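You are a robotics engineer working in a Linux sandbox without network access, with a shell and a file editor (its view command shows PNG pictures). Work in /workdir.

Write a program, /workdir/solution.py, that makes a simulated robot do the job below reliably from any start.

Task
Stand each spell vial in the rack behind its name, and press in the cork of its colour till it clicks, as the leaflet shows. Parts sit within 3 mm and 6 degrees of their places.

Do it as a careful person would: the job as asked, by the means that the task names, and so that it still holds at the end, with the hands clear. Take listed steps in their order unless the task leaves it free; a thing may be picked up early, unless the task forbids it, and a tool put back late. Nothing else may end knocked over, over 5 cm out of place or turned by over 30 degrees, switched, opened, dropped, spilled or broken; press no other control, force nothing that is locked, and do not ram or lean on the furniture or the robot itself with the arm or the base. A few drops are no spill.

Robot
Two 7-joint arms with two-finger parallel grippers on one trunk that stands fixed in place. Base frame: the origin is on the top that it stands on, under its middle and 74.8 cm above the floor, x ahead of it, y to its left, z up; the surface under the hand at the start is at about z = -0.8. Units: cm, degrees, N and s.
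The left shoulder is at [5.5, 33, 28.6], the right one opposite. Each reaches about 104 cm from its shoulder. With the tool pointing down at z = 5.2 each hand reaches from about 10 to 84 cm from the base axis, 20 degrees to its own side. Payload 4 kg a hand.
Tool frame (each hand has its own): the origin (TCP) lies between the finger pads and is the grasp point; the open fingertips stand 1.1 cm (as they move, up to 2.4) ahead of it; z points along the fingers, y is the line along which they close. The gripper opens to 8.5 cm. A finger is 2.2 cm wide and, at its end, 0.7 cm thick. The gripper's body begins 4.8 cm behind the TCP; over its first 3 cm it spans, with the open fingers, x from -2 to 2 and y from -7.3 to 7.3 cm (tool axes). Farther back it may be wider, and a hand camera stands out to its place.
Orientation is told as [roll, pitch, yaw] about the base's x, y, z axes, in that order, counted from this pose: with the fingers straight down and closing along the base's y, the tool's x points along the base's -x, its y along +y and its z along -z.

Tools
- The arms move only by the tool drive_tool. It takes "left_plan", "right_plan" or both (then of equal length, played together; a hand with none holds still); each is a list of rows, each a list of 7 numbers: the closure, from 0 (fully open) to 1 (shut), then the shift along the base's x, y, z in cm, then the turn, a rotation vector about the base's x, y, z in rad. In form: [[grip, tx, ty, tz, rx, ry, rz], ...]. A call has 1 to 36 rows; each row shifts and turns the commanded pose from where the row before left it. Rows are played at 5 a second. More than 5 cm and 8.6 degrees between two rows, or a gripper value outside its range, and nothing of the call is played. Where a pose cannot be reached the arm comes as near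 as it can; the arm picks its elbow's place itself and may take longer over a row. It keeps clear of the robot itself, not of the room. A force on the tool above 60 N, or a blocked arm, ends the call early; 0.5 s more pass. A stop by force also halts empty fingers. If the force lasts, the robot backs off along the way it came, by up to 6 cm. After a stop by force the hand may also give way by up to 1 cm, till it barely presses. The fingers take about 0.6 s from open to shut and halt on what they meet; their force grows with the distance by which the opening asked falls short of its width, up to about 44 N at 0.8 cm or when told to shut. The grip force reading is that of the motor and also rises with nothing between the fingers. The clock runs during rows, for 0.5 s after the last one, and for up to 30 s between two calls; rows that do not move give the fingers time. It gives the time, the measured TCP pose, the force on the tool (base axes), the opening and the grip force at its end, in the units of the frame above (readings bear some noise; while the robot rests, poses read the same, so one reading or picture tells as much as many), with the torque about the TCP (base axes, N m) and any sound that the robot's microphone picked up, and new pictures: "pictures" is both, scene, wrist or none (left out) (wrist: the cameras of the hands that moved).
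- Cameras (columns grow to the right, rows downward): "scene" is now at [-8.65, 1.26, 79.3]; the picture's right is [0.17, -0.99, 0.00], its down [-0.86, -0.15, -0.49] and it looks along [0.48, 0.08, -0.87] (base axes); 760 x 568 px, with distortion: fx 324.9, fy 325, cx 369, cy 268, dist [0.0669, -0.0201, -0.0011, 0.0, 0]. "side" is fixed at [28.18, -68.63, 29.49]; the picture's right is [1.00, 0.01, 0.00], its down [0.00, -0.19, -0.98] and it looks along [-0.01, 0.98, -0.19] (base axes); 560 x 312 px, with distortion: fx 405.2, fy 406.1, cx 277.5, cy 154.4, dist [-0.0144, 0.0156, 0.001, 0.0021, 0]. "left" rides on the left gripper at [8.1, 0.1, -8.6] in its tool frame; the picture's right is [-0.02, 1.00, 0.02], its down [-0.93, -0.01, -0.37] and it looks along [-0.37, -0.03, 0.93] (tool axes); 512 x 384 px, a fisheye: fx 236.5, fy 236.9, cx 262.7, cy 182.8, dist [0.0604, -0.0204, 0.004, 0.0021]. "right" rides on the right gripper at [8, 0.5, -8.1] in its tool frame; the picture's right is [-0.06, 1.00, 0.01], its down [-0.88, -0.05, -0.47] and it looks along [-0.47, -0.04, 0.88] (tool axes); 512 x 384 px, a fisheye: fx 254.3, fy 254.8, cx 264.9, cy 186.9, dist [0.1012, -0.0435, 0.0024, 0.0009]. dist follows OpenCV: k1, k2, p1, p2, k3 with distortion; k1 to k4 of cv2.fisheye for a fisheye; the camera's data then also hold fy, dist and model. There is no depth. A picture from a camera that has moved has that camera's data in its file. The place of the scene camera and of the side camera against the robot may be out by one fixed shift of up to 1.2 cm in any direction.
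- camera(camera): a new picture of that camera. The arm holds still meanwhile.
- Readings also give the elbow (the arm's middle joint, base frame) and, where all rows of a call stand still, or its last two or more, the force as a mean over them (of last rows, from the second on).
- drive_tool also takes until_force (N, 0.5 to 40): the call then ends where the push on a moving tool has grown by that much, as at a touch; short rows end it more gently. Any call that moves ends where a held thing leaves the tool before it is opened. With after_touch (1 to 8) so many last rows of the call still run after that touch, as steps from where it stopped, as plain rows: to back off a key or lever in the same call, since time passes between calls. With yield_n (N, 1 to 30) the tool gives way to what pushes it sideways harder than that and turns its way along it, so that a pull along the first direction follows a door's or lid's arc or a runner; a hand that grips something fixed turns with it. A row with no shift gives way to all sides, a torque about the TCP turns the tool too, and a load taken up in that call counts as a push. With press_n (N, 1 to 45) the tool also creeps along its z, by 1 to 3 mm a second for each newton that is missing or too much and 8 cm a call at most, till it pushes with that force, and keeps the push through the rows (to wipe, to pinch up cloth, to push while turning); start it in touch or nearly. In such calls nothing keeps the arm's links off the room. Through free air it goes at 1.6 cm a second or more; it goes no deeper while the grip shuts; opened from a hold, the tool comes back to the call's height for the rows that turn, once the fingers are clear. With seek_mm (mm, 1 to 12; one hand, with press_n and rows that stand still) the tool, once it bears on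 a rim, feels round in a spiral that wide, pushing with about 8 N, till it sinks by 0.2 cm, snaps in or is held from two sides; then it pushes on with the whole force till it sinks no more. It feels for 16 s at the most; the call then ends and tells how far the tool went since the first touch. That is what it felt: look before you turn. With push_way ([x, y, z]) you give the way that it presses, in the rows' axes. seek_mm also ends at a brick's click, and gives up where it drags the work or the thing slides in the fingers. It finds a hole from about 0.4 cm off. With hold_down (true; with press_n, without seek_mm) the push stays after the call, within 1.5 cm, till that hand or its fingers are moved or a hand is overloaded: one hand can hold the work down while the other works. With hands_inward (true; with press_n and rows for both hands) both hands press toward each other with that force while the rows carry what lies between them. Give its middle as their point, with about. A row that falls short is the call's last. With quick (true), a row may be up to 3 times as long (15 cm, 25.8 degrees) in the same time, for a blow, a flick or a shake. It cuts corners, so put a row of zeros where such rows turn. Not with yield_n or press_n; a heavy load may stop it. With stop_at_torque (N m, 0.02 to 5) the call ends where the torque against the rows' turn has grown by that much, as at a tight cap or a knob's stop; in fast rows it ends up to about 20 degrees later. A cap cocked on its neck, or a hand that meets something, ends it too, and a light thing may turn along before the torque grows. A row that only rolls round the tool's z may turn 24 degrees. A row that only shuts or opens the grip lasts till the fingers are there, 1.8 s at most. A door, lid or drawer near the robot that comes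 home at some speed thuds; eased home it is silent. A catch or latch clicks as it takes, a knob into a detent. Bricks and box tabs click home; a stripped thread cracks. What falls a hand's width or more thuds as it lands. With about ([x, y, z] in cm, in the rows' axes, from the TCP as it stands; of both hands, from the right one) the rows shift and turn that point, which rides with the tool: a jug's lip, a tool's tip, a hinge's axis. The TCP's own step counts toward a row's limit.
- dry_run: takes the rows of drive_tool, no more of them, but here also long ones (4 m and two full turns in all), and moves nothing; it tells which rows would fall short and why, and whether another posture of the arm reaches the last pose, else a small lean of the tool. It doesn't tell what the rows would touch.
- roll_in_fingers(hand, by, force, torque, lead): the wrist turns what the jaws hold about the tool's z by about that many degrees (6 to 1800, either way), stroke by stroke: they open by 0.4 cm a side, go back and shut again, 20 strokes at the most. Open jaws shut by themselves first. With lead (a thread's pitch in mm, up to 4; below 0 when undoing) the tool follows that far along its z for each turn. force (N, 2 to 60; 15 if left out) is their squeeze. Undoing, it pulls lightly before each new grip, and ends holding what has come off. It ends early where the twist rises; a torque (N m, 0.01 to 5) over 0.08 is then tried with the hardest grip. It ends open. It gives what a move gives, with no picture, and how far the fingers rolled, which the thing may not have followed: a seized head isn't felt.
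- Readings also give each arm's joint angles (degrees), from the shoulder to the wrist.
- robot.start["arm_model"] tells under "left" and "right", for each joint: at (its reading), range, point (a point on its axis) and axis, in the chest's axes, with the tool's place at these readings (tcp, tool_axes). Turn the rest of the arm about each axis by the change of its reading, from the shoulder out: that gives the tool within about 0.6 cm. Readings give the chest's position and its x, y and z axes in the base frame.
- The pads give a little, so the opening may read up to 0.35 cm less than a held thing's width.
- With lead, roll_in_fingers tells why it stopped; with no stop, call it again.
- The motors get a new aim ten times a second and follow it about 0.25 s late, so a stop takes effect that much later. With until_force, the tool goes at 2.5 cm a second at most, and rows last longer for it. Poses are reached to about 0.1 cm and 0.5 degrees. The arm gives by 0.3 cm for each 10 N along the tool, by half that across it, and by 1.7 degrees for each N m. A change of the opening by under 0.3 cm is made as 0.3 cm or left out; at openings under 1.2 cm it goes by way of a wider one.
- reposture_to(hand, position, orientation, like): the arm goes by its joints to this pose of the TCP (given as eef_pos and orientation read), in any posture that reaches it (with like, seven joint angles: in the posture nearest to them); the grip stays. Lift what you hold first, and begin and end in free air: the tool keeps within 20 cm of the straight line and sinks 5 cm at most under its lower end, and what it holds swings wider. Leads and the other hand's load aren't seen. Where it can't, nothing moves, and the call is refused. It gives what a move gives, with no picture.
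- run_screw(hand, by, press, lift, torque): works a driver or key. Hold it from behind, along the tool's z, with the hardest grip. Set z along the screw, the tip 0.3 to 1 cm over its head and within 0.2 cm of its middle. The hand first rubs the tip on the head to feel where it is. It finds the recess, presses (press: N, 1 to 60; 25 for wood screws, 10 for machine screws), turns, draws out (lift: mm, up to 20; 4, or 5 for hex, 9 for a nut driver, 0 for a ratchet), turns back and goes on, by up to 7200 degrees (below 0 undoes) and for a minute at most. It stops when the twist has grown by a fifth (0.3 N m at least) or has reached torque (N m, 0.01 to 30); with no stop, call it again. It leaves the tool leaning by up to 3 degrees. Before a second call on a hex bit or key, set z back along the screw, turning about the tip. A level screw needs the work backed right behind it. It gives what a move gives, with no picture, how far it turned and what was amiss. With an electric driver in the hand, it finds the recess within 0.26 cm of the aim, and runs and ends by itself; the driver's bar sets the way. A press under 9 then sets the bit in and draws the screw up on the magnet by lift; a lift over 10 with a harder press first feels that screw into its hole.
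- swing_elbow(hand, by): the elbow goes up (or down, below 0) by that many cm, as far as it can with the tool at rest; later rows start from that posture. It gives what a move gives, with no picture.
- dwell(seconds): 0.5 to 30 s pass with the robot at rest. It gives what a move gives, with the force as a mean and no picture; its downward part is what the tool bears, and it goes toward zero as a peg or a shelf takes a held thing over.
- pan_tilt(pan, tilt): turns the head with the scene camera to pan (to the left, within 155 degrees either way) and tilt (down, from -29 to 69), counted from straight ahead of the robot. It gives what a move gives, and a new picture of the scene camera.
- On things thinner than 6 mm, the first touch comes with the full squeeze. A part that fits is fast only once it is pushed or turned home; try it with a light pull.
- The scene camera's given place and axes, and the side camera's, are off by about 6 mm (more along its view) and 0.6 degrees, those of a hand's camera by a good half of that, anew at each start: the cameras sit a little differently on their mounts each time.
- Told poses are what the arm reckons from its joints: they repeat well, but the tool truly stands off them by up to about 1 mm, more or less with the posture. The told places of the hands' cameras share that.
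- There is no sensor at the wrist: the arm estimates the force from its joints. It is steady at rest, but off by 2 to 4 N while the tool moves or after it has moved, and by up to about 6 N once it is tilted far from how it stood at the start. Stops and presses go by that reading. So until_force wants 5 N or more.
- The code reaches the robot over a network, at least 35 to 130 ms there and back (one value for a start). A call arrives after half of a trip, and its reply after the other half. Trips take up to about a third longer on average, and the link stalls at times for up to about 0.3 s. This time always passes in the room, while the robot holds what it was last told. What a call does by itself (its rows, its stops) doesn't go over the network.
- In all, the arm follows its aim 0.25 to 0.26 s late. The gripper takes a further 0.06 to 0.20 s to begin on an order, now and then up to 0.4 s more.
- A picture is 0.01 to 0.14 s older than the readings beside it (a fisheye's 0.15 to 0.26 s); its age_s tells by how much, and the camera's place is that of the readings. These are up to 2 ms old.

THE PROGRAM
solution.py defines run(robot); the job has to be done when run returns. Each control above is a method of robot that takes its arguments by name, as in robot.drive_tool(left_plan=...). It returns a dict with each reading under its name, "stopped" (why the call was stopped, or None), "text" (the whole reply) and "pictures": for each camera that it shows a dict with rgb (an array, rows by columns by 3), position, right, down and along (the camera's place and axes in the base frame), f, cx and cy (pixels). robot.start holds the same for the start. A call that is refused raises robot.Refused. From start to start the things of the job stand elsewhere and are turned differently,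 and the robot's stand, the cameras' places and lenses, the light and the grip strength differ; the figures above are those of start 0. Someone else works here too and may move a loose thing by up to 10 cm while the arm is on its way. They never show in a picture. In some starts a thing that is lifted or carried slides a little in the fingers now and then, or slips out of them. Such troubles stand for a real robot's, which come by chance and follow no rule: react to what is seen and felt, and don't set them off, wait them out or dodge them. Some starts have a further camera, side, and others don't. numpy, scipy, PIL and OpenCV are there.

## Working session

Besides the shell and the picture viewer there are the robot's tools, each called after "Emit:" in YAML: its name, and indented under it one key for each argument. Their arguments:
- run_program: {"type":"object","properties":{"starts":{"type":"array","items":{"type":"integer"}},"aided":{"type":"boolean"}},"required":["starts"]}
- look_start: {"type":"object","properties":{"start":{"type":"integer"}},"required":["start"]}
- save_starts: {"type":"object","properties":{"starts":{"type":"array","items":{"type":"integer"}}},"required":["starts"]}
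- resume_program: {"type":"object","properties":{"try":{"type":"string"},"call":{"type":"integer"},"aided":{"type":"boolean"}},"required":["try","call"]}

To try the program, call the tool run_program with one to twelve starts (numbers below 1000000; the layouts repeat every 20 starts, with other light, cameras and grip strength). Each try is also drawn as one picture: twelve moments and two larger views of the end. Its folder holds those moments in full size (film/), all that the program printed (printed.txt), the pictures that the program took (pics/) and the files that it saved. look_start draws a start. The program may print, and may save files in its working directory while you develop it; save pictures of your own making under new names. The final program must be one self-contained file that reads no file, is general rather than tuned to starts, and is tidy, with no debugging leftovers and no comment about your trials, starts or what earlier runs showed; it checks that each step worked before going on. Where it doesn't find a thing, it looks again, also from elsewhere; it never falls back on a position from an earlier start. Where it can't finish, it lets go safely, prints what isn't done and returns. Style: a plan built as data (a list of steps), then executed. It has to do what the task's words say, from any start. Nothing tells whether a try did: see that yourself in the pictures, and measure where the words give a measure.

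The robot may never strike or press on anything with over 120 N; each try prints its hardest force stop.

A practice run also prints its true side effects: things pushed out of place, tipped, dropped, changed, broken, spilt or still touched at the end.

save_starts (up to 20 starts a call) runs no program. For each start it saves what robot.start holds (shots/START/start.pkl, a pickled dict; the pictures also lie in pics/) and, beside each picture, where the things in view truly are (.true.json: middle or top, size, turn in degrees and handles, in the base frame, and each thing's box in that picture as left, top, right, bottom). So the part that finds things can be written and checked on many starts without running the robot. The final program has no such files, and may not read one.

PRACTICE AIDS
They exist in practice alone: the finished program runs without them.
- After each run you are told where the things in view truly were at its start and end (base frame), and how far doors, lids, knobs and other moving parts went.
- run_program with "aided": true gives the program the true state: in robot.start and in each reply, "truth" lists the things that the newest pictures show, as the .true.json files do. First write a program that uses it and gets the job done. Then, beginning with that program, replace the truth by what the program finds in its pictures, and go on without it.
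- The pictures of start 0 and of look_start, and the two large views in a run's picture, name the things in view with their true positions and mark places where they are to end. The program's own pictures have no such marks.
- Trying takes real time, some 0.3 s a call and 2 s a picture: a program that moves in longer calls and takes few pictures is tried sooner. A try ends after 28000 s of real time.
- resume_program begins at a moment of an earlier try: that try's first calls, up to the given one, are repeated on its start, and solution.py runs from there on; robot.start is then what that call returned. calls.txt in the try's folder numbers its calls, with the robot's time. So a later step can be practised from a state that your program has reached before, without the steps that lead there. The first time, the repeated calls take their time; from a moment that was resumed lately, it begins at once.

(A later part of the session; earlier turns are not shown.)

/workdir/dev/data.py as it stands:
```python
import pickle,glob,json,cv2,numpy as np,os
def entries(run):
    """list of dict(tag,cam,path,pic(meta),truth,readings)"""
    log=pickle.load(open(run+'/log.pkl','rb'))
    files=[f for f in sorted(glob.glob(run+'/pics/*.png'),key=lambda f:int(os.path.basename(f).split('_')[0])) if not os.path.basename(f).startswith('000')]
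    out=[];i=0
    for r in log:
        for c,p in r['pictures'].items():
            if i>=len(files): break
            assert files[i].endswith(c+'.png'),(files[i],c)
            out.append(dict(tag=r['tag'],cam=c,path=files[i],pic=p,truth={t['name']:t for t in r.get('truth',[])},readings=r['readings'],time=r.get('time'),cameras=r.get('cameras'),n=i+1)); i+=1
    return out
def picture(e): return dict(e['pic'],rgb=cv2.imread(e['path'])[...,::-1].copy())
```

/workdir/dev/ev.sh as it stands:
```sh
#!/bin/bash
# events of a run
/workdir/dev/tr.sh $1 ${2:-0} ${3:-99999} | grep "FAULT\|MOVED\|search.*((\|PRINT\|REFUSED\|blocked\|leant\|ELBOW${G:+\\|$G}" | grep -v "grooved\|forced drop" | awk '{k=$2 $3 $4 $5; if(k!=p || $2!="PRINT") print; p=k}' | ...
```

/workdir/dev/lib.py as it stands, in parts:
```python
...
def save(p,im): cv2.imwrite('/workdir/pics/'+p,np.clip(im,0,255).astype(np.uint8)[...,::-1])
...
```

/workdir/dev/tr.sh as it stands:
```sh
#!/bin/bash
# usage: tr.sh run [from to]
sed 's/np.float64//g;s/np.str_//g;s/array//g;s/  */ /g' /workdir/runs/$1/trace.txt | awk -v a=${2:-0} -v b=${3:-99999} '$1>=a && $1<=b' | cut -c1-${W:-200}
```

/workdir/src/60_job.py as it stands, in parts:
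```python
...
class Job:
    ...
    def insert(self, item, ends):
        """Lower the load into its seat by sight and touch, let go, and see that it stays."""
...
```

```bash
cd /workdir && cat src/[1-6]*.py > solution.py; for r in $(ls runs | tail -3); do echo "== $r"; C=100 dev/ev.sh $r | grep "PRINT\|FAULT\|blocked\|leant" | grep -v "has left the fingers"; done
```

```text
== 050_start441194
 468.2 FAULT drop ash cork [28.1 25.2 8.3]
 746.1 FAULT drop rose cork [32.2 7.1 12.4]
 776.3 PRINT fit: the red cork does not lie as it seemed to
 921.0 FAULT drop marigold cork [45.7 3.1 9.4]
1103.1 PRINT All vials stand corked in the rack.
== 050_start607736
 428.1 FAULT drop ash cork [20.6 19.3 8. ]
 569.7 FAULT drop rose cork [29.1 4.1 12.1]
 834.9 FAULT drop marigold cork [ 42.3 -10.1 9. ]
 873.3 PRINT fit: the yellow cork is not where it was
1066.3 PRINT fit: the yellow cork does not go into its place
1176.8 PRINT fit: the yellow cork does not lie as it seemed to
1242.2 PRINT All vials stand corked in the rack.
== 050_start733357
 409.6 FAULT drop ash cork [21.2 8.9 8.2]
 650.4 FAULT drop rose cork [32.9 9. 12.2]
 684.9 PRINT fit: the red cork is askew in the fingers
 712.2 PRINT fit: there is no room for the fingers at the red cork
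 880.7 FAULT drop marigold cork [45.4 1.9 9.2]
 920.3 PRINT fit: the yellow cork is not where it was
1017.9 PRINT All vials stand corked in the rack.
```

```bash
cd /workdir && cmp <(cat src/[1-6]*.py) solution.py && echo clean; grep -n "truth\|open(\|pickle\|harness\|_FAULT\|imwrite" solution.py; wc -l solution.py
```

```text
clean
1693 solution.py
```

Emit:
run_program:
  starts: [4065,4205,52301,173463,286044,391726,455887,539209,648351,774472,826395,937018]

```text
start 4065: the program ran to its end; ended at 867 s after 462 calls; force stops 0; side effects: none; picture: runs/051_start4065/film.png
truly, at the start (base frame, cm): salt vial middle [13.8, 45.5, 2.9], turned 117.0 degrees; ash vial middle [37.4, 3.2, 2.9], turned 92.0 degrees; sage vial middle [22.0, 40.7, 2.9], turned -163.0 degrees; rose vial middle [18.7, -1.2, 2.9], turned -64.0 degrees; lavender vial middle [31.4, 50.3, 2.9], turned -96.0 degrees; marigold vial middle [32.2, 1.8, 2.9], turned 131.0 degrees; black cork middle [16.0, 16.3, 0.4], turned -68.0 degrees; white cork middle [14.5, 34.9, 0.4], turned -61.0 degrees; green cork middle [20.4, 9.5, 0.4], turned -81.0 degrees; red cork middle [14.1, 30.2, 0.4], turned -93.0 degrees; purple cork middle [39.6, 23.9, 0.4], turned -111.0 degrees; yellow cork middle [38.9, 18.0, 0.4], turned -96.0 degrees; vial rack middle [31.2, 22.4, 1.0], turned -91.0 degrees; leaflet middle [53.1, 29.8, 12.4], turned -77.0 degrees
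truly, at the end (base frame, cm): salt vial middle [33.1, 34.9, 3.9], turned 48.0 degrees; ash vial middle [33.0, 29.9, 3.9], turned 32.0 degrees; sage vial middle [32.9, 24.9, 3.9], turned -123.0 degrees; rose vial middle [32.8, 20.0, 3.9], turned -124.0 degrees; lavender vial middle [32.7, 14.9, 3.9], turned -36.0 degrees; marigold vial middle [32.5, 10.0, 3.9], turned -168.0 degrees; black cork middle [33.1, 34.9, 7.8], turned -32.0 degrees; white cork middle [33.0, 29.9, 7.8], turned -134.0 degrees; green cork middle [32.9, 24.9, 7.8], turned -128.0 degrees; red cork middle [32.8, 20.0, 7.8], turned -98.0 degrees; purple cork middle [32.7, 14.9, 7.8], turned -174.0 degrees; yellow cork middle [32.5, 10.0, 7.8], turned -156.0 degrees
fit: no arm has a clear way there
All vials stand corked in the rack.

start 4205: the program ran to its end; ended at 884 s after 477 calls; force stops 0; side effects: none; picture: runs/051_start4205/film.png
truly, at the start (base frame, cm): salt vial middle [13.8, 45.5, 2.8], turned 117.0 degrees; ash vial middle [37.4, 3.2, 2.8], turned 92.0 degrees; sage vial middle [22.0, 40.7, 2.8], turned -163.0 degrees; rose vial middle [18.7, -1.2, 2.8], turned -64.0 degrees; lavender vial middle [31.4, 50.3, 2.8], turned -96.0 degrees; marigold vial middle [32.2, 1.8, 2.8], turned 131.0 degrees; black cork middle [16.0, 16.3, 0.3], turned -68.0 degrees; white cork middle [14.5, 34.9, 0.3], turned -61.0 degrees; green cork middle [20.4, 9.5, 0.3], turned -81.0 degrees; red cork middle [14.1, 30.2, 0.3], turned -93.0 degrees; purple cork middle [39.6, 23.9, 0.3], turned -111.0 degrees; yellow cork middle [38.9, 18.0, 0.3], turned -96.0 degrees; vial rack middle [31.2, 22.4, 0.9], turned -91.0 degrees; leaflet middle [53.1, 29.8, 12.3],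 turned -77.0 degrees; candle cup middle [37.5, -28.5, 0.3], turned -105.0 degrees
truly, at the end (base frame, cm): salt vial middle [33.1, 35.0, 3.8], turned 44.0 degrees; ash vial middle [33.0, 29.9, 3.8], turned 34.0 degrees; sage vial middle [32.8, 24.9, 3.8], turned -124.0 degrees; rose vial middle [32.8, 19.9, 3.8], turned -123.0 degrees; lavender vial middle [32.6, 15.0, 3.8], turned -35.0 degrees; marigold vial middle [32.5, 9.9, 3.8], turned -167.0 degrees; black cork middle [33.1, 35.0, 7.7], turned -32.0 degrees; white cork middle [33.0, 29.9, 7.7], turned -153.0 degrees; green cork middle [32.8, 24.9, 7.7], turned -149.0 degrees; red cork middle [32.8, 19.9, 7.7], turned -96.0 degrees; purple cork middle [32.6, 15.0, 7.7], turned -167.0 degrees; yellow cork middle [32.5, 9.9, 7.7], turned -161.0 degrees
fit: no arm has a clear way there
All vials stand corked in the rack.

start 52301: the program ran to its end; ended at 669 s after 356 calls; force stops 0; side effects: none; picture: runs/051_start52301/film.png
truly, at the start (base frame, cm): salt vial middle [30.3, 30.3, 3.5], turned -83.0 degrees; ash vial middle [39.5, -22.1, 3.5], turned -73.0 degrees; sage vial middle [34.5, 27.9, 3.5], turned 98.0 degrees; rose vial middle [23.6, -22.3, 3.5], turned -66.0 degrees; lavender vial middle [38.2, 34.3, 3.5], turned -100.0 degrees; marigold vial middle [50.3, -17.0, 3.5], turned -85.0 degrees; black cork middle [17.7, 4.4, 1.0], turned -105.0 degrees; white cork middle [20.9, 20.0, 1.0], turned -124.0 degrees; green cork middle [23.4, -0.1, 1.0], turned -93.0 degrees; red cork middle [22.1, 11.7, 1.0], turned -77.0 degrees; purple cork middle [47.0, 10.5, 1.0], turned -25.0 degrees; yellow cork middle [47.2, -9.1, 1.0], turned -101.0 degrees; leaflet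 middle [61.8, 6.6, 13.0], turned -93.0 degrees; vial rack middle [35.2, 7.4, 1.6], turned -93.0 degrees
truly, at the end (base frame, cm): salt vial middle [37.5, 19.8, 4.5], turned -73.0 degrees; ash vial middle [37.2, 14.8, 4.5], turned -116.0 degrees; sage vial middle [37.0, 9.8, 4.5], turned 29.0 degrees; rose vial middle [36.7, 4.8, 4.5], turned -6.0 degrees; lavender vial middle [36.4, -0.2, 4.5], turned -140.0 degrees; marigold vial middle [36.1, -5.2, 4.5], turned 153.0 degrees; black cork middle [37.5, 19.8, 8.4], turned -121.0 degrees; white cork middle [37.2, 14.8, 8.4], turned 176.0 degrees; green cork middle [37.0, 9.8, 8.4], turned -157.0 degrees; red cork middle [36.7, 4.8, 8.4], turned -125.0 degrees; purple cork middle [36.4, -0.2, 8.4], turned -42.0 degrees; yellow cork middle [36.1, -5.2, 8.4], turned -139.0 degrees
fit: the left arm was stopped in row 3 (left hand): the held thing left the tool; the commanded pose is now the measured one
All vials stand corked in the rack.

start 173463: the program ran to its end; ended at 689 s after 345 calls; force stops 0; side effects: none; picture: runs/051_start173463/film.png
truly, at the start (base frame, cm): salt vial middle [5.2, 22.4, 3.5], turned -63.0 degrees; ash vial middle [46.2, -5.6, 3.5], turned -78.0 degrees; sage vial middle [13.6, 27.5, 3.5], turned 160.0 degrees; rose vial middle [18.6, -14.5, 3.5], turned 55.0 degrees; lavender vial middle [30.2, 34.3, 3.5], turned -70.0 degrees; marigold vial middle [45.8, -11.2, 3.5], turned -122.0 degrees; black cork middle [17.3, 9.4, 0.9], turned 37.0 degrees; white cork middle [24.1, 31.6, 0.9], turned 173.0 degrees; green cork middle [18.9, -3.4, 0.9], turned -87.0 degrees; red cork middle [18.7, 14.8, 0.9], turned -117.0 degrees; purple cork middle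 [38.7, 29.7, 0.9], turned 23.0 degrees; yellow cork middle [45.5, 8.0, 0.9], turned -85.0 degrees; vial rack middle [31.8, 10.2, 1.5], turned -76.0 degrees; leaflet middle [58.6, 13.9, 13.0], turned -76.0 degrees; candle cup middle [41.9, -36.6, 0.9], turned -89.0 degrees
truly, at the end (base frame, cm): salt vial middle [30.2, 22.8, 4.5], turned -99.0 degrees; ash vial middle [31.4, 17.9, 4.5], turned 162.0 degrees; sage vial middle [32.7, 13.1, 4.5], turned 112.0 degrees; rose vial middle [33.9, 8.3, 4.5], turned 111.0 degrees; lavender vial middle [35.2, 3.4, 4.5], turned -10.0 degrees; marigold vial middle [36.4, -1.5, 4.5], turned -161.0 degrees; black cork middle [30.2, 22.8, 8.3], turned -31.0 degrees; white cork middle [31.4, 17.9, 8.3], turned 104.0 degrees; green cork middle [32.7, 13.1, 8.3], turned -138.0 degrees; red cork middle [33.9, 8.3, 8.3], turned -168.0 degrees; purple cork middle [35.2, 3.4, 8.3], turned -21.0 degrees; yellow cork middle [36.4, -1.5, 8.3], turned -61.0 degrees
All vials stand corked in the rack.

start 286044: the program ran to its end; ended at 828 s after 415 calls; force stops 0; side effects: none; picture: runs/051_start286044/film.png
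truly, at the start (base frame, cm): salt vial middle [6.4, 22.3, 3.7], turned -53.0 degrees; ash vial middle [27.9, -22.8, 3.7], turned -79.0 degrees; sage vial middle [14.0, 31.5, 3.7], turned 15.0 degrees; rose vial middle [18.7, -16.3, 3.7], turned -116.0 degrees; lavender vial middle [28.0, 26.7, 3.7], turned -134.0 degrees; marigold vial middle [37.9, -15.8, 3.7], turned -104.0 degrees; black cork middle [15.9, 7.8, 1.1], turned -93.0 degrees; white cork middle [20.4, 25.9, 1.1], turned -162.0 degrees; green cork middle [11.4, -4.3, 1.1], turned -58.0 degrees; red cork middle [13.5, 16.9, 1.1], turned -115.0 degrees; purple cork middle [36.7, 4.2, 1.1], turned -54.0 degrees; yellow cork middle [35.8, -4.0, 1.1], turned -51.0 degrees; leaflet middle [53.1, 4.9, 13.2], turned -90.0 degrees; vial rack middle [26.9, 6.2, 1.7], turned -92.0 degrees
truly, at the end (base frame, cm): salt vial middle [29.0, 18.7, 4.7], turned -100.0 degrees; ash vial middle [28.8, 13.7, 4.7], turned -17.0 degrees; sage vial middle [28.6, 8.7, 4.7], turned 46.0 degrees; rose vial middle [28.4, 3.7, 4.7], turned -57.0 degrees; lavender vial middle [28.1, -1.3, 4.7], turned 159.0 degrees; marigold vial middle [28.0, -6.3, 4.7], turned -155.0 degrees; black cork middle [29.0, 18.7, 8.6], turned -143.0 degrees; white cork middle [28.8, 13.7, 8.6], turned -135.0 degrees; green cork middle [28.6, 8.7, 8.6], turned -126.0 degrees; red cork middle [28.4, 3.7, 8.6], turned -72.0 degrees; purple cork middle [28.1, -1.3, 8.6], turned -115.0 degrees; yellow cork middle [28.0, -6.3, 8.6], turned -115.0 degrees
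fit: the red cork is not where it was
fit: no arm has a clear way there
All vials stand corked in the rack.

start 391726: the program ran to its end; ended at 659 s after 349 calls; force stops 0; side effects: none; picture: runs/051_start391726/film.png
truly, at the start (base frame, cm): salt vial middle [24.3, 23.1, 3.2], turned -126.0 degrees; ash vial middle [3.3, -21.6, 3.2], turned -160.0 degrees; sage vial middle [48.0, 10.0, 3.2], turned -131.0 degrees; rose vial middle [14.0, -26.8, 3.2], turned -74.0 degrees; lavender vial middle [37.7, 22.4, 3.2], turned -96.0 degrees; marigold vial middle [18.6, -22.6, 3.2], turned -119.0 degrees; black cork middle [18.4, -4.4, 0.7], turned -108.0 degrees; white cork middle [26.4, 9.2, 0.7], turned -122.0 degrees; green cork middle [11.4, -4.3, 0.7], turned -135.0 degrees; red cork middle [22.1, 4.4, 0.7], turned 168.0 degrees; purple cork middle [37.1, -6.0, 0.7], turned -137.0 degrees; yellow cork middle [33.6, -17.2, 0.7], turned -123.0 degrees; leaflet middle [48.3, -18.3, 12.7], turned -123.0 degrees; vial rack middle [27.0, -5.0, 1.3], turned -121.0 degrees
truly, at the end (base frame, cm): salt vial middle [34.9, 4.8, 4.2], turned -130.0 degrees; ash vial middle [32.2, 0.6, 4.2], turned -102.0 degrees; sage vial middle [29.7, -3.7, 4.2], turned -163.0 degrees; rose vial middle [27.1, -8.0, 4.2], turned 86.0 degrees; lavender vial middle [24.5, -12.3, 4.2], turned -17.0 degrees; marigold vial middle [21.9, -16.6, 4.2], turned -45.0 degrees; black cork middle [34.9, 4.8, 8.1], turned -70.0 degrees; white cork middle [32.2, 0.6, 8.1], turned -170.0 degrees; green cork middle [29.7, -3.7, 8.1], turned 125.0 degrees; red cork middle [27.1, -8.0, 8.1], turned 106.0 degrees; purple cork middle [24.5, -12.3, 8.1], turned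 -80.0 degrees; yellow cork middle [21.9, -16.6, 8.1], turned -93.0 degrees
All vials stand corked in the rack.

start 455887: the program ran to its end; ended at 770 s after 439 calls; force stops 0; side effects: none; picture: runs/051_start455887/film.png
truly, at the start (base frame, cm): salt vial middle [15.7, 22.8, 2.8], turned -81.0 degrees; ash vial middle [45.6, -19.4, 2.8], turned -88.0 degrees; sage vial middle [45.7, 44.3, 2.8], turned -135.0 degrees; rose vial middle [37.3, -11.1, 2.8], turned -67.0 degrees; lavender vial middle [30.5, 34.8, 2.8], turned -111.0 degrees; marigold vial middle [48.2, -7.2, 2.8], turned -115.0 degrees; black cork middle [29.8, 11.0, 0.2], turned -91.0 degrees; white cork middle [21.4, 24.3, 0.2], turned -132.0 degrees; green cork middle [27.8, -8.3, 0.2], turned -59.0 degrees; red cork middle [22.7, 17.9, 0.2], turned -86.0 degrees; purple cork middle [50.0, 27.4, 0.2], turned -77.0 degrees; yellow cork middle [44.8, 7.8, 0.2], turned -123.0 degrees; vial rack middle [36.9, 11.7, 0.8], turned -91.0 degrees; leaflet middle [63.3, 11.7, 12.3], turned -91.0 degrees; candle cup middle [33.6, -35.5, 0.2], turned -52.0 degrees
truly, at the end (base frame, cm): salt vial middle [38.8, 24.2, 3.8], turned 103.0 degrees; ash vial middle [38.7, 19.1, 3.8], turned -133.0 degrees; sage vial middle [38.5, 14.1, 3.8], turned -51.0 degrees; rose vial middle [38.4, 9.2, 3.8], turned -7.0 degrees; lavender vial middle [38.3, 4.1, 3.8], turned -156.0 degrees; marigold vial middle [38.2, -0.9, 3.8], turned -56.0 degrees; black cork middle [38.8, 24.2, 7.7], turned -41.0 degrees; white cork middle [38.7, 19.1, 7.7], turned 153.0 degrees; green cork middle [38.5, 14.1, 7.7], turned -106.0 degrees; red cork middle [38.4, 9.2, 7.7], turned -134.0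 degrees; purple cork middle [38.3, 4.1, 7.7], turned -1.0 degrees; yellow cork middle [38.2, -0.9, 7.7], turned -82.0 degrees
All vials stand corked in the rack.

start 539209: the program ran to its end; ended at 739 s after 420 calls; force stops 0; side effects: none; picture: runs/051_start539209/film.png
truly, at the start (base frame, cm): salt vial middle [22.9, 35.7, 3.0], turned -46.0 degrees; ash vial middle [36.6, -9.0, 3.0], turned -73.0 degrees; sage vial middle [49.7, 43.9, 3.0], turned 110.0 degrees; rose vial middle [29.1, -10.6, 3.0], turned -97.0 degrees; lavender vial middle [42.5, 36.4, 3.0], turned -103.0 degrees; marigold vial middle [43.3, -10.0, 3.0], turned -113.0 degrees; black cork middle [21.1, 7.9, 0.4], turned -123.0 degrees; white cork middle [18.6, 16.2, 0.4], turned -87.0 degrees; green cork middle [28.2, -1.0, 0.4], turned -130.0 degrees; red cork middle [26.9, 19.8, 0.4], turned -67.0 degrees; purple cork middle [47.3, 24.8, 0.4], turned 131.0 degrees; yellow cork middle [47.1, 6.7, 0.4], turned -105.0 degrees; vial rack middle [37.7, 15.2, 1.0], turned -85.0 degrees; leaflet middle [61.2, 8.3, 12.5], turned -93.0 degrees
truly, at the end (base frame, cm): salt vial middle [38.2, 27.8, 4.0], turned -159.0 degrees; ash vial middle [38.6, 22.8, 4.0], turned -132.0 degrees; sage vial middle [39.1, 17.8, 4.0], turned 73.0 degrees; rose vial middle [39.6, 12.8, 4.0], turned -33.0 degrees; lavender vial middle [40.0, 7.8, 4.0], turned -83.0 degrees; marigold vial middle [40.5, 2.9, 4.0], turned -61.0 degrees; black cork middle [38.2, 27.8, 7.8], turned -71.0 degrees; white cork middle [38.6, 22.8, 7.8], turned -146.0 degrees; green cork middle [39.1, 17.8, 7.8], turned 169.0 degrees; red cork middle [39.6, 12.8, 7.8], turned -124.0 degrees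; purple cork middle [40.0, 7.8, 7.8], turned -123.0 degrees; yellow cork middle [40.5, 2.9, 7.8], turned -78.0 degrees
All vials stand corked in the rack.

start 648351: the program ran to its end; ended at 768 s after 467 calls; force stops 0; side effects: none; picture: runs/051_start648351/film.png
truly, at the start (base frame, cm): salt vial middle [26.1, 41.9, 3.7], turned 177.0 degrees; ash vial middle [40.7, -1.4, 3.7], turned -83.0 degrees; sage vial middle [32.0, 41.3, 3.7], turned 144.0 degrees; rose vial middle [14.7, 0.5, 3.7], turned -118.0 degrees; lavender vial middle [44.3, 41.7, 3.7], turned 117.0 degrees; marigold vial middle [47.6, -3.4, 3.7], turned -102.0 degrees; black cork middle [17.1, 18.6, 1.1], turned -55.0 degrees; white cork middle [21.9, 20.1, 1.1], turned -113.0 degrees; green cork middle [19.8, 11.5, 1.1], turned -130.0 degrees; red cork middle [25.6, 26.2, 1.1], turned -128.0 degrees; purple cork middle [41.1, 35.8, 1.1], turned 1.0 degrees; yellow cork middle [43.3, 4.4, 1.1], turned -101.0 degrees; vial rack middle [33.9, 16.6, 1.7], turned -95.0 degrees; leaflet middle [61.6, 23.5, 13.2], turned -92.0 degrees
truly, at the end (base frame, cm): salt vial middle [36.7, 28.9, 4.7], turned -123.0 degrees; ash vial middle [36.2, 24.0, 4.7], turned -15.0 degrees; sage vial middle [35.8, 19.0, 4.7], turned 103.0 degrees; rose vial middle [35.3, 14.0, 4.7], turned -49.0 degrees; lavender vial middle [34.8, 9.0, 4.7], turned -160.0 degrees; marigold vial middle [34.4, 4.0, 4.7], turned -41.0 degrees; black cork middle [36.7, 28.9, 8.6], turned -97.0 degrees; white cork middle [36.2, 24.0, 8.6], turned -164.0 degrees; green cork middle [35.8, 19.0, 8.6], turned 176.0 degrees; red cork middle [35.3, 14.0, 8.6], turned -179.0 degrees; purple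 cork middle [34.8, 9.0, 8.6], turned 127.0 degrees; yellow cork middle [34.4, 4.0, 8.6], turned -56.0 degrees
All vials stand corked in the rack.

start 774472: the program ran to its end; ended at 665 s after 343 calls; force stops 0; side effects: none; picture: runs/051_start774472/film.png
truly, at the start (base frame, cm): salt vial middle [9.3, 13.9, 3.6], turned 155.0 degrees; ash vial middle [28.3, -16.0, 3.6], turned -91.0 degrees; sage vial middle [24.5, 41.0, 3.6], turned 166.0 degrees; rose vial middle [34.9, -11.6, 3.6], turned -80.0 degrees; lavender vial middle [16.2, 31.9, 3.6], turned -88.0 degrees; marigold vial middle [44.0, -15.4, 3.6], turned -108.0 degrees; black cork middle [16.5, 7.6, 1.0], turned -59.0 degrees; white cork middle [11.7, 25.3, 1.0], turned -87.0 degrees; green cork middle [9.7, 2.4, 1.0], turned -51.0 degrees; red cork middle [10.9, 8.5, 1.0], turned -68.0 degrees; purple cork middle [36.2, 10.4, 1.0], turned -113.0 degrees; yellow cork middle [42.6, 2.5, 1.0], turned -81.0 degrees; leaflet middle [54.2, 10.2, 13.1], turned -76.0 degrees; vial rack middle [28.3, 8.8, 1.6], turned -77.0 degrees; votive candle middle [49.4, -38.8, 1.6], turned -25.0 degrees; candle cup middle [37.9, -39.9, 1.0], turned -88.0 degrees
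truly, at the end (base frame, cm): salt vial middle [26.9, 21.4, 4.6], turned 151.0 degrees; ash vial middle [28.2, 16.5, 4.6], turned -118.0 degrees; sage vial middle [29.3, 11.7, 4.6], turned -167.0 degrees; rose vial middle [30.4, 6.8, 4.6], turned -128.0 degrees; lavender vial middle [31.6, 1.9, 4.6], turned -160.0 degrees; marigold vial middle [32.7, -2.9, 4.6], turned -141.0 degrees; black cork middle [26.9, 21.4, 8.4], turned -46.0 degrees; white cork middle [28.2, 16.5, 8.4], turned 22.0 degrees; green cork middle [29.3, 11.7, 8.4], turned -113.0 degrees; red cork middle [30.4, 6.8, 8.4], turned -115.0 degrees; purple cork middle [31.6, 1.9, 8.4], turned -158.0 degrees; yellow cork middle [32.7, -2.9, 8.4], turned -110.0 degrees
fit: no arm has a clear way there
fit: the yellow cork is not where it was
All vials stand corked in the rack.

start 826395: the program ran to its end; ended at 661 s after 347 calls; force stops 0; side effects: none; picture: runs/051_start826395/film.png
truly, at the start (base frame, cm): salt vial middle [31.3, 19.1, 3.7], turned 33.0 degrees; ash vial middle [22.0, -36.0, 3.7], turned -71.0 degrees; sage vial middle [28.5, 12.6, 3.7], turned -140.0 degrees; rose vial middle [16.5, -17.6, 3.7], turned -133.0 degrees; lavender vial middle [45.9, 4.9, 3.7], turned -109.0 degrees; marigold vial middle [35.0, -31.8, 3.7], turned -131.0 degrees; black cork middle [17.3, -13.1, 1.1], turned -22.0 degrees; white cork middle [17.7, 4.2, 1.1], turned -114.0 degrees; green cork middle [25.7, -27.0, 1.1], turned -100.0 degrees; red cork middle [23.1, -2.4, 1.1], turned -32.0 degrees; purple cork middle [43.3, -12.9, 1.1], turned -82.0 degrees; yellow cork middle [43.5, -17.7, 1.1], turned -135.0 degrees; leaflet middle [59.7, -12.3, 13.2],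 turned -103.0 degrees; vial rack middle [34.9, -7.6, 1.7], turned -98.0 degrees
truly, at the end (base frame, cm): salt vial middle [38.3, 4.5, 4.7], turned 5.0 degrees; ash vial middle [37.6, -0.4, 4.7], turned 92.0 degrees; sage vial middle [36.8, -5.4, 4.7], turned -73.0 degrees; rose vial middle [36.1, -10.3, 4.7], turned -78.0 degrees; lavender vial middle [35.3, -15.2, 4.7], turned -62.0 degrees; marigold vial middle [34.7, -20.2, 4.7], turned -67.0 degrees; black cork middle [38.3, 4.5, 8.5], turned 23.0 degrees; white cork middle [37.6, -0.4, 8.5], turned -158.0 degrees; green cork middle [36.8, -5.4, 8.5], turned -53.0 degrees; red cork middle [36.1, -10.3, 8.5], turned 22.0 degrees; purple cork middle [35.3, -15.2, 8.5], turned -92.0 degrees; yellow cork middle [34.7, -20.2, 8.5], turned -101.0 degrees
All vials stand corked in the rack.

start 937018: the program ran to its end; ended at 631 s after 334 calls; force stops 0; side effects: none; picture: runs/051_start937018/film.png
truly, at the start (base frame, cm): salt vial middle [21.2, 20.0, 3.4], turned -123.0 degrees; ash vial middle [42.2, -31.1, 3.4], turned -132.0 degrees; sage vial middle [31.8, 34.4, 3.4], turned -86.0 degrees; rose vial middle [11.9, -10.8, 3.4], turned -107.0 degrees; lavender vial middle [47.9, 16.9, 3.4], turned -128.0 degrees; marigold vial middle [45.6, -23.4, 3.4], turned -61.0 degrees; black cork middle [26.7, 4.4, 0.8], turned -101.0 degrees; white cork middle [15.6, 9.0, 0.8], turned -123.0 degrees; green cork middle [22.2, -10.4, 0.8], turned -95.0 degrees; red cork middle [21.7, 6.4, 0.8], turned 132.0 degrees; purple cork middle [48.4, 10.6, 0.8], turned -103.0 degrees; yellow cork middle [40.8, -13.2, 0.8], turned 143.0 degrees; leaflet middle [62.0, 2.5, 12.9],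 turned -100.0 degrees; vial rack middle [36.1, 1.7, 1.4], turned -104.0 degrees
truly, at the end (base frame, cm): salt vial middle [40.8, 13.4, 4.4], turned -117.0 degrees; ash vial middle [39.5, 8.6, 4.4], turned -171.0 degrees; sage vial middle [38.3, 3.7, 4.4], turned -83.0 degrees; rose vial middle [37.1, -1.0, 4.4], turned -43.0 degrees; lavender vial middle [35.8, -5.9, 4.4], turned -96.0 degrees; marigold vial middle [34.6, -10.7, 4.4], turned 3.0 degrees; black cork middle [40.8, 13.4, 8.3], turned -57.0 degrees; white cork middle [39.5, 8.6, 8.3], turned -167.0 degrees; green cork middle [38.3, 3.7, 8.3], turned -42.0 degrees; red cork middle [37.1, -1.0, 8.3], turned 87.0 degrees; purple cork middle [35.8, -5.9, 8.3], turned -109.0 degrees; yellow cork middle [34.6, -10.7, 8.3], turned 92.0 degrees
All vials stand corked in the rack.
```

```bash
cd /workdir && cp solution.py old/solution_final3.py && cat src/[1-6]*.py | cmp - solution.py && echo same && ls runs | tail -14 && cat /tmp/m1.py && cat dev/check.py
```

```text
same
050_start607736
050_start733357
051_start173463
051_start286044
051_start391726
051_start4065
051_start4205
051_start455887
051_start52301
051_start539209
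051_start648351
051_start774472
051_start826395
051_start937018
import sys; sys.path.insert(0,'/workdir/dev')
from lib import *
rows=[]
for s,p in ((129931,(41.1,35.8,1.5)),(204452,(16.5,7.6,1.3)),(912399,(15.4,0,1.4)),(3285,(16,16.3,.9))):
    F=[f for f in sorted(glob.glob(f'/workdir/runs/046_start{s}/pics/*.json')) if ('left' in f or 'right' in f) and '000_' not in f]
    D=[json.load(open(f)) for f in F]
    k=next(i for i,d in enumerate(D) if np.linalg.norm(np.subtract(d['position'],p))<15.5 and angle_between(np.subtract(p,d['position']),np.array(d['along']))<22)
    row=[]
    for i in (k-1,k,k+1,k+4,k+5):
        im=cv2.imread(F[i][:-4]+'png')[...,::-1].copy(); v=View(dict(D[i],rgb=im),Camera())
        cv2.circle(im,tuple(map(int,v.project(np.array(p)))),int(2*v.scale(np.array(p))),(0,255,255),1)
        cv2.putText(im,f'{s} '+F[i].split('/')[-1][:-5],(60,25),0,.8,(255,255,0),2); row.append(cv2.resize(im,(360,270),interpolation=cv2.INTER_AREA))
    rows.append(np.hstack(row))
save('m1.png',np.vstack(rows))
import numpy as np,sys
for line in sys.stdin:
    n=[float(x) for x in line.split()]
    if not n: continue
    s,(x,y,z,yaw),v,(vz,cz)=int(n[0]),n[1:5],np.reshape(n[5:17],(6,2)),n[17:]
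    a=np.radians(yaw); U=np.array([np.cos(a),np.sin(a)]); V=np.array([-U[1],U[0]])
    holes=np.array([x,y])+np.arange(-12.5,13,5)[:,None]*U+1.6*V
    print(s,'worst off hole %.1f mm'%(10*np.linalg.norm(v-holes,axis=1).max()),'vial over rack %.1f'%(vz-z),'cork over vial %.1f'%(cz-vz))
```

```bash
cd /workdir && for d in runs/051_*; do echo "== $d"; cat $d/printed.txt; done; ls runs/051_*52301*
```

```text
== runs/051_start173463
All vials stand corked in the rack.
== runs/051_start286044
fit: the red cork is not where it was
fit: no arm has a clear way there
All vials stand corked in the rack.
== runs/051_start391726
All vials stand corked in the rack.
== runs/051_start4065
fit: no arm has a clear way there
All vials stand corked in the rack.
== runs/051_start4205
fit: no arm has a clear way there
All vials stand corked in the rack.
== runs/051_start455887
All vials stand corked in the rack.
== runs/051_start52301
fit: the left arm was stopped in row 3 (left hand): the held thing left the tool; the commanded pose is now the measured one
All vials stand corked in the rack.
== runs/051_start539209
All vials stand corked in the rack.
== runs/051_start648351
All vials stand corked in the rack.
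== runs/051_start774472
fit: no arm has a clear way there
fit: the yellow cork is not where it was
All vials stand corked in the rack.
== runs/051_start826395
All vials stand corked in the rack.
== runs/051_start937018
All vials stand corked in the rack.
calls.txt
film
film.png
pics
printed.txt
solution.py
```

View /workdir/runs/051_start52301/film.png

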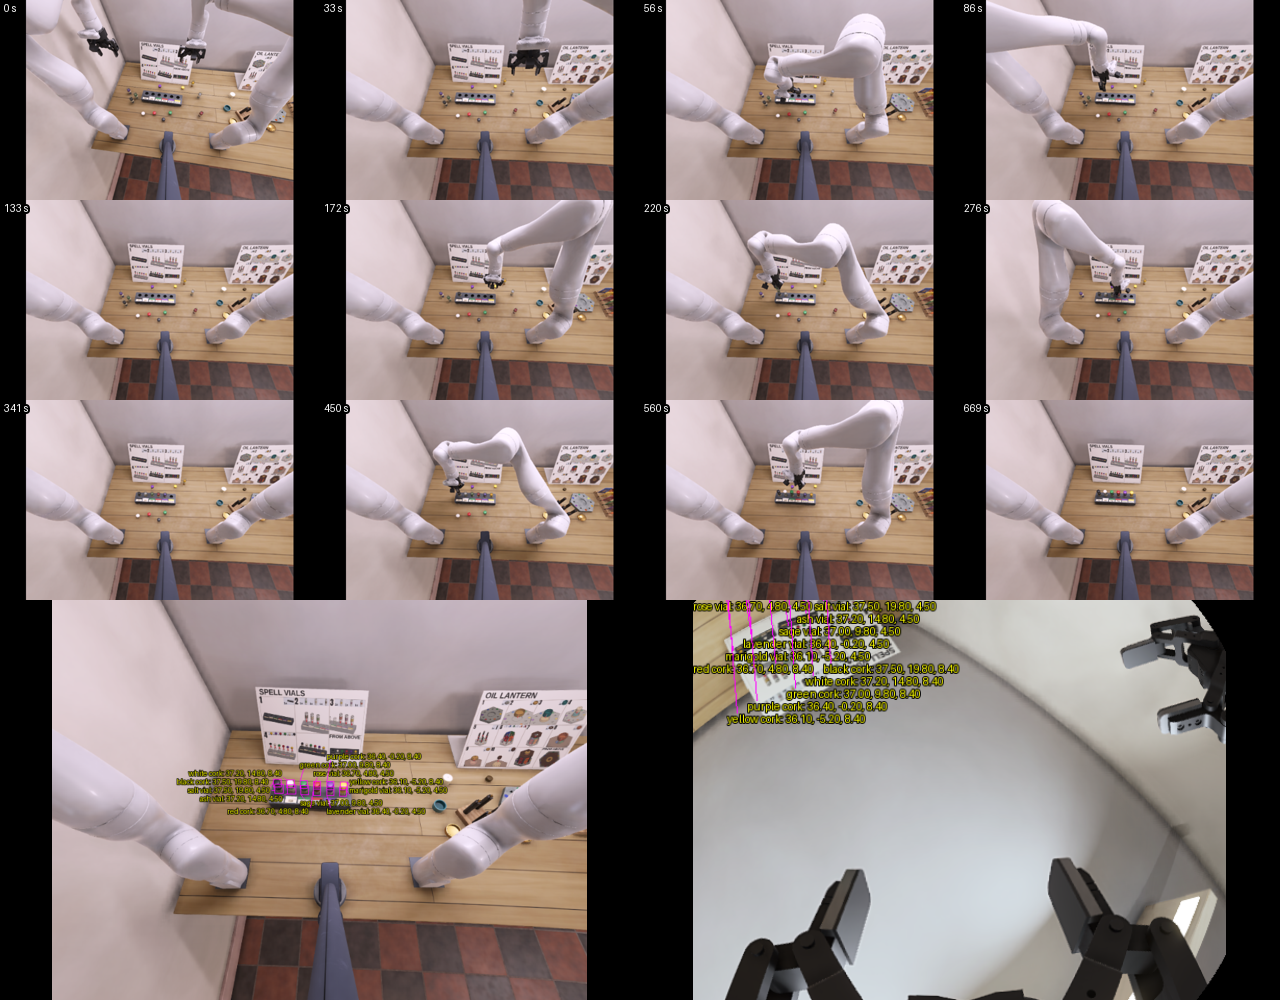

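```bash
cd /workdir && grep -n -i -B6 -A10 "left the tool" runs/051_start52301/calls.txt | cut -c1-260; head -5 runs/051_start52301/calls.txt | cut -c1-260; ls runs/051_start52301/film; ls runs/051_start52301/pics | wc -l
```

```text
1 2.1 s reposture_to
2 6.1 s reposture_to
3 21.5 s reposture_to
4 25.5 s reposture_to
5 26.6 s pan_tilt
00_0s.png
01_33s.png
02_56s.png
03_86s.png
04_133s.png
05_172s.png
06_220s.png
07_276s.png
08_341s.png
09_450s.png
10_560s.png
11_669s.png
176
```

```bash
cd /workdir && grep -n -i -E "salt|ash\b|\"black\"|'black'" solution.py | head -20; cat runs/051_start52301/calls.txt | awk '{printf "%s:%s:%s  ", $1,$2,$4} END{print ""}' | cut -c1-6000; ls runs/051_start52301/pics/*.png | xargs -n1 basename | tr '\n' ' '; cat runs/051_start52301/pics/$(ls runs/051_start52301/pics | grep json | sed -n 20p)
```

```text
17:COLOUR_OF = {"salt": "black", "ash": "white", "sage": "green",
427:    "black": [(20, 17, 14), (36, 32, 28), (76, 71, 67), (112, 107, 104)],
433:    "salt": [(38, 35, 34), (50, 46, 43), (88, 81, 74), (108, 102, 95)],
434:    "ash": [(84, 74, 62), (165, 161, 148), (190, 188, 177), (235, 235, 226)],
1:2.1:reposture_to  2:6.1:reposture_to  3:21.5:reposture_to  4:25.5:reposture_to  5:26.6:pan_tilt  6:32.9:reposture_to  7:35.1:reposture_to  8:35.1:dry_run  9:36.7:drive_tool  10:38.0:drive_tool  11:38.1:dry_run  12:39.4:drive_tool  13:41.1:drive_tool  14:41.2:dry_run  15:42.8:drive_tool  16:44.4:drive_tool  17:45.8:drive_tool  18:45.9:dry_run  19:47.8:drive_tool  20:50.4:drive_tool  21:50.5:dry_run  22:52.5:drive_tool  23:54.2:drive_tool  24:56.2:drive_tool  25:57.5:drive_tool  26:59.1:drive_tool  27:61.7:reposture_to  28:65.7:reposture_to  29:69.7:reposture_to  30:71.8:reposture_to  31:71.9:dry_run  32:73.6:drive_tool  33:75.3:drive_tool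  34:75.4:dry_run  35:76.3:drive_tool  36:77.1:drive_tool  37:78.0:drive_tool  38:79.4:drive_tool  39:79.5:dry_run  40:80.9:drive_tool  41:81.9:drive_tool  42:83.0:drive_tool  43:84.6:drive_tool  44:84.7:dry_run  45:86.2:drive_tool  46:87.3:drive_tool  47:88.5:drive_tool  48:90.2:drive_tool  49:90.3:dry_run  50:91.7:drive_tool  51:92.8:drive_tool  52:94.0:drive_tool  53:95.3:drive_tool  54:96.7:drive_tool  55:98.4:drive_tool  56:126.5:drive_tool  57:129.3:reposture_to  58:133.3:reposture_to  59:137.3:reposture_to  60:139.4:reposture_to  61:139.5:dry_run  62:141.4:drive_tool  63:143.6:drive_tool  64:145.3:drive_tool  65:153.6:drive_tool  66:155.0:drive_tool  67:156.1:drive_tool  68:156.2:dry_run  69:159.2:drive_tool  70:161.7:drive_tool  71:165.6:drive_tool  72:166.7:drive_tool  73:168.3:drive_tool  74:169.4:dry_run  75:172.1:drive_tool  76:173.4:drive_tool  77:174.9:drive_tool  78:183.0:drive_tool  79:184.4:drive_tool  80:185.6:drive_tool  81:185.6:dry_run  82:186.6:drive_tool  83:187.7:drive_tool  84:189.0:drive_tool  85:190.5:drive_tool  86:192.0:drive_tool  87:194.5:drive_tool  88:198.5:drive_tool  89:199.7:drive_tool  90:201.2:drive_tool  91:202.4:dry_run  92:204.7:drive_tool  93:206.7:drive_tool  94:214.6:drive_tool  95:216.0:drive_tool  96:217.2:drive_tool  97:217.3:dry_run  98:219.6:drive_tool  99:222.1:drive_tool  100:224.6:drive_tool  101:228.5:drive_tool  102:229.6:drive_tool  103:231.2:drive_tool  104:233.4:drive_tool  105:237.2:reposture_to  106:241.2:reposture_to  107:245.1:reposture_to  108:247.2:reposture_to  109:247.2:dry_run  110:249.6:drive_tool  111:251.1:drive_tool  112:253.0:drive_tool  113:255.1:drive_tool  114:261.4:drive_tool  115:262.8:drive_tool  116:264.0:drive_tool  117:264.1:dry_run  118:265.7:drive_tool  119:267.1:drive_tool  120:268.6:drive_tool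  121:271.1:drive_tool  122:274.8:drive_tool  123:275.9:drive_tool  124:277.5:drive_tool  125:278.3:dry_run  126:280.1:drive_tool  127:281.2:drive_tool  128:283.0:drive_tool  129:288.8:drive_tool  130:290.2:drive_tool  131:291.4:drive_tool  132:291.5:dry_run  133:292.8:drive_tool  134:293.9:drive_tool  135:295.0:drive_tool  136:296.1:drive_tool  137:298.1:drive_tool  138:300.6:drive_tool  139:304.5:drive_tool  140:305.6:drive_tool  141:307.2:drive_tool  142:308.3:dry_run  143:310.2:drive_tool  144:312.2:drive_tool  145:318.6:drive_tool  146:320.0:drive_tool  147:321.9:drive_tool  148:323.4:dwell  149:324.6:drive_tool  150:324.7:dry_run  151:327.0:drive_tool  152:327.3:dry_run  153:328.6:drive_tool  154:330.6:drive_tool  155:333.3:drive_tool  156:335.9:reposture_to  157:340.5:reposture_to  158:344.5:reposture_to  159:346.7:reposture_to  160:346.7:dry_run  161:348.7:drive_tool  162:349.8:drive_tool  163:351.2:drive_tool  164:352.5:drive_tool  165:353.9:drive_tool  166:355.4:drive_tool  167:356.7:drive_tool  168:358.4:drive_tool  169:359.9:drive_tool  170:361.5:drive_tool  171:363.8:swing_elbow  172:365.3:drive_tool  173:372.4:dry_run  174:374.2:drive_tool  175:375.9:drive_tool  176:382.3:drive_tool  177:383.5:drive_tool  178:384.6:drive_tool  179:384.7:dry_run  180:386.3:drive_tool  181:387.6:drive_tool  182:388.8:drive_tool  183:389.9:drive_tool  184:391.1:drive_tool  185:392.2:drive_tool  186:393.7:swing_elbow  187:395.0:drive_tool  188:396.2:drive_tool  189:397.4:drive_tool  190:398.3:swing_elbow  191:399.4:drive_tool  192:400.7:swing_elbow  193:402.2:drive_tool  194:404.7:drive_tool  195:408.6:drive_tool  196:409.8:drive_tool  197:411.3:drive_tool  198:412.6:dry_run  199:414.1:drive_tool  200:415.0:swing_elbow  201:415.9:drive_tool  202:417.4:swing_elbow  203:418.8:drive_tool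  204:420.1:drive_tool  205:425.3:drive_tool  206:426.7:drive_tool  207:427.9:drive_tool  208:428.0:dry_run  209:429.7:drive_tool  210:432.1:drive_tool  211:434.6:drive_tool  212:437.2:drive_tool  213:438.6:drive_tool  214:440.1:drive_tool  215:440.3:dry_run  216:443.4:drive_tool  217:445.0:drive_tool  218:445.8:drive_tool  219:448.0:drive_tool  220:449.0:drive_tool  221:449.9:drive_tool  222:450.9:drive_tool  223:451.8:drive_tool  224:452.8:drive_tool  225:454.1:drive_tool  226:455.1:dry_run  227:458.3:drive_tool  228:463.6:drive_tool  229:465.1:drive_tool  230:466.3:drive_tool  231:466.4:dry_run  232:468.6:drive_tool  233:470.8:drive_tool  234:473.2:drive_tool  235:475.9:drive_tool  236:477.2:drive_tool  237:478.8:drive_tool  238:478.9:dry_run  239:482.5:drive_tool  240:483.9:drive_tool  241:484.6:drive_tool  242:486.9:drive_tool  243:487.9:drive_tool  244:488.8:drive_tool  245:489.8:drive_tool  246:490.7:drive_tool  247:491.8:drive_tool  248:492.8:drive_tool  249:494.1:drive_tool  250:495.5:dry_run  251:499.1:drive_tool  252:504.9:drive_tool  253:506.3:drive_tool  254:507.6:drive_tool  255:507.7:dry_run  256:509.4:drive_tool  257:510.8:drive_tool  258:512.5:drive_tool  259:515.0:drive_tool  260:517.6:drive_tool  261:518.8:drive_tool  262:520.3:drive_tool  263:520.5:dry_run  264:523.0:drive_tool  265:524.6:drive_tool  266:526.0:drive_tool  267:526.7:drive_tool  268:528.9:drive_tool  269:529.8:drive_tool  270:530.8:drive_tool  271:531.7:drive_tool  272:532.7:drive_tool  273:533.6:drive_tool  274:535.0:drive_tool  275:536.2:dry_run  276:539.3:drive_tool  277:544.8:drive_tool  278:546.2:drive_tool  279:547.4:drive_tool  280:547.5:dry_run  281:549.2:drive_tool  282:551.5:drive_tool  283:554.0:drive_tool  284:556
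000_left.png 000_right.png 000_scene.png 000_side.png 007_scene.png 013_right.png 017_right.png 022_right.png 025_right.png 032_right.png 042_left.png 048_left.png 054_left.png 060_left.png 068_left.png 081_right.png 082_right.png 087_right.png 088_right.png 092_right.png 097_right.png 098_right.png 107_right.png 108_right.png 112_right.png 115_right.png 117_right.png 123_right.png 124_right.png 127_right.png 139_left.png 140_left.png 147_left.png 148_left.png 152_left.png 156_left.png 157_left.png 166_left.png 167_left.png 170_left.png 174_left.png 175_left.png 182_left.png 185_left.png 205_right.png 208_right.png 209_right.png 227_right.png 228_right.png 232_right.png 239_right.png 240_right.png 246_right.png 247_right.png 250_right.png 252_right.png 264_right.png 265_right.png 270_right.png 271_right.png 275_right.png 277_right.png 289_right.png 290_right.png 297_right.png 298_right.png 301_right.png 304_right.png 316_right.png 317_right.png 322_right.png 323_right.png 326_right.png 330_right.png 341_right.png 342_right.png 348_right.png 349_right.png 352_right.png 355_right.png 366_right.png 367_right.png 375_right.png 376_right.png 379_right.png 382_right.png 394_right.png 397_right.png {"position": [29.04, 19.92, 22.3], "right": [0.0551, 0.9984, -0.0076], "down": [0.906, -0.0467, 0.4206], "along": [0.4196, -0.0301, -0.9072], "f": 265.8, "cx": 240.6, "cy": 194.5, "fy": 266.3, "dist": [0.0661, -0.0386, 0.0027, 0.002], "model": "fisheye", "age_s": 0.235}
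```

```bash
cd /workdir && cat > /tmp/m2.py <<'E'
import sys; sys.path.insert(0,'/workdir/dev')
from lib import *
F=sorted(glob.glob('/workdir/runs/051_start52301/pics/*.png'))
T=[]
for f in F[:56]:
    im=cv2.resize(cv2.imread(f)[...,::-1].copy(),(240,180),interpolation=cv2.INTER_AREA)
    cv2.putText(im,f.split('/')[-1][:-4],(30,15),0,.5,(255,255,0),2); T.append(im)
while len(T)%8: T.append(np.zeros_like(T[0]))
save('m2.png',np.vstack([np.hstack(T[i:i+8]) for i in range(0,len(T),8)]))
E
python3 /tmp/m2.py; grep -n "def save" -A4 dev/lib.py
```

```text
4:def save(p,im): cv2.imwrite('/workdir/pics/'+p,np.clip(im,0,255).astype(np.uint8)[...,::-1])
5-def pose_of(e):
6-    r=e['readings'];h=e['cam']; roll,tilt,yaw=r[h+'_orientation']; return Pose(np.array(r[h+'_eef_pos'],float),yaw,tilt,roll)
7-CORN=np.array(list(itertools.product((-1,1),repeat=3)))
8-def view_of(e,camera=None):
```

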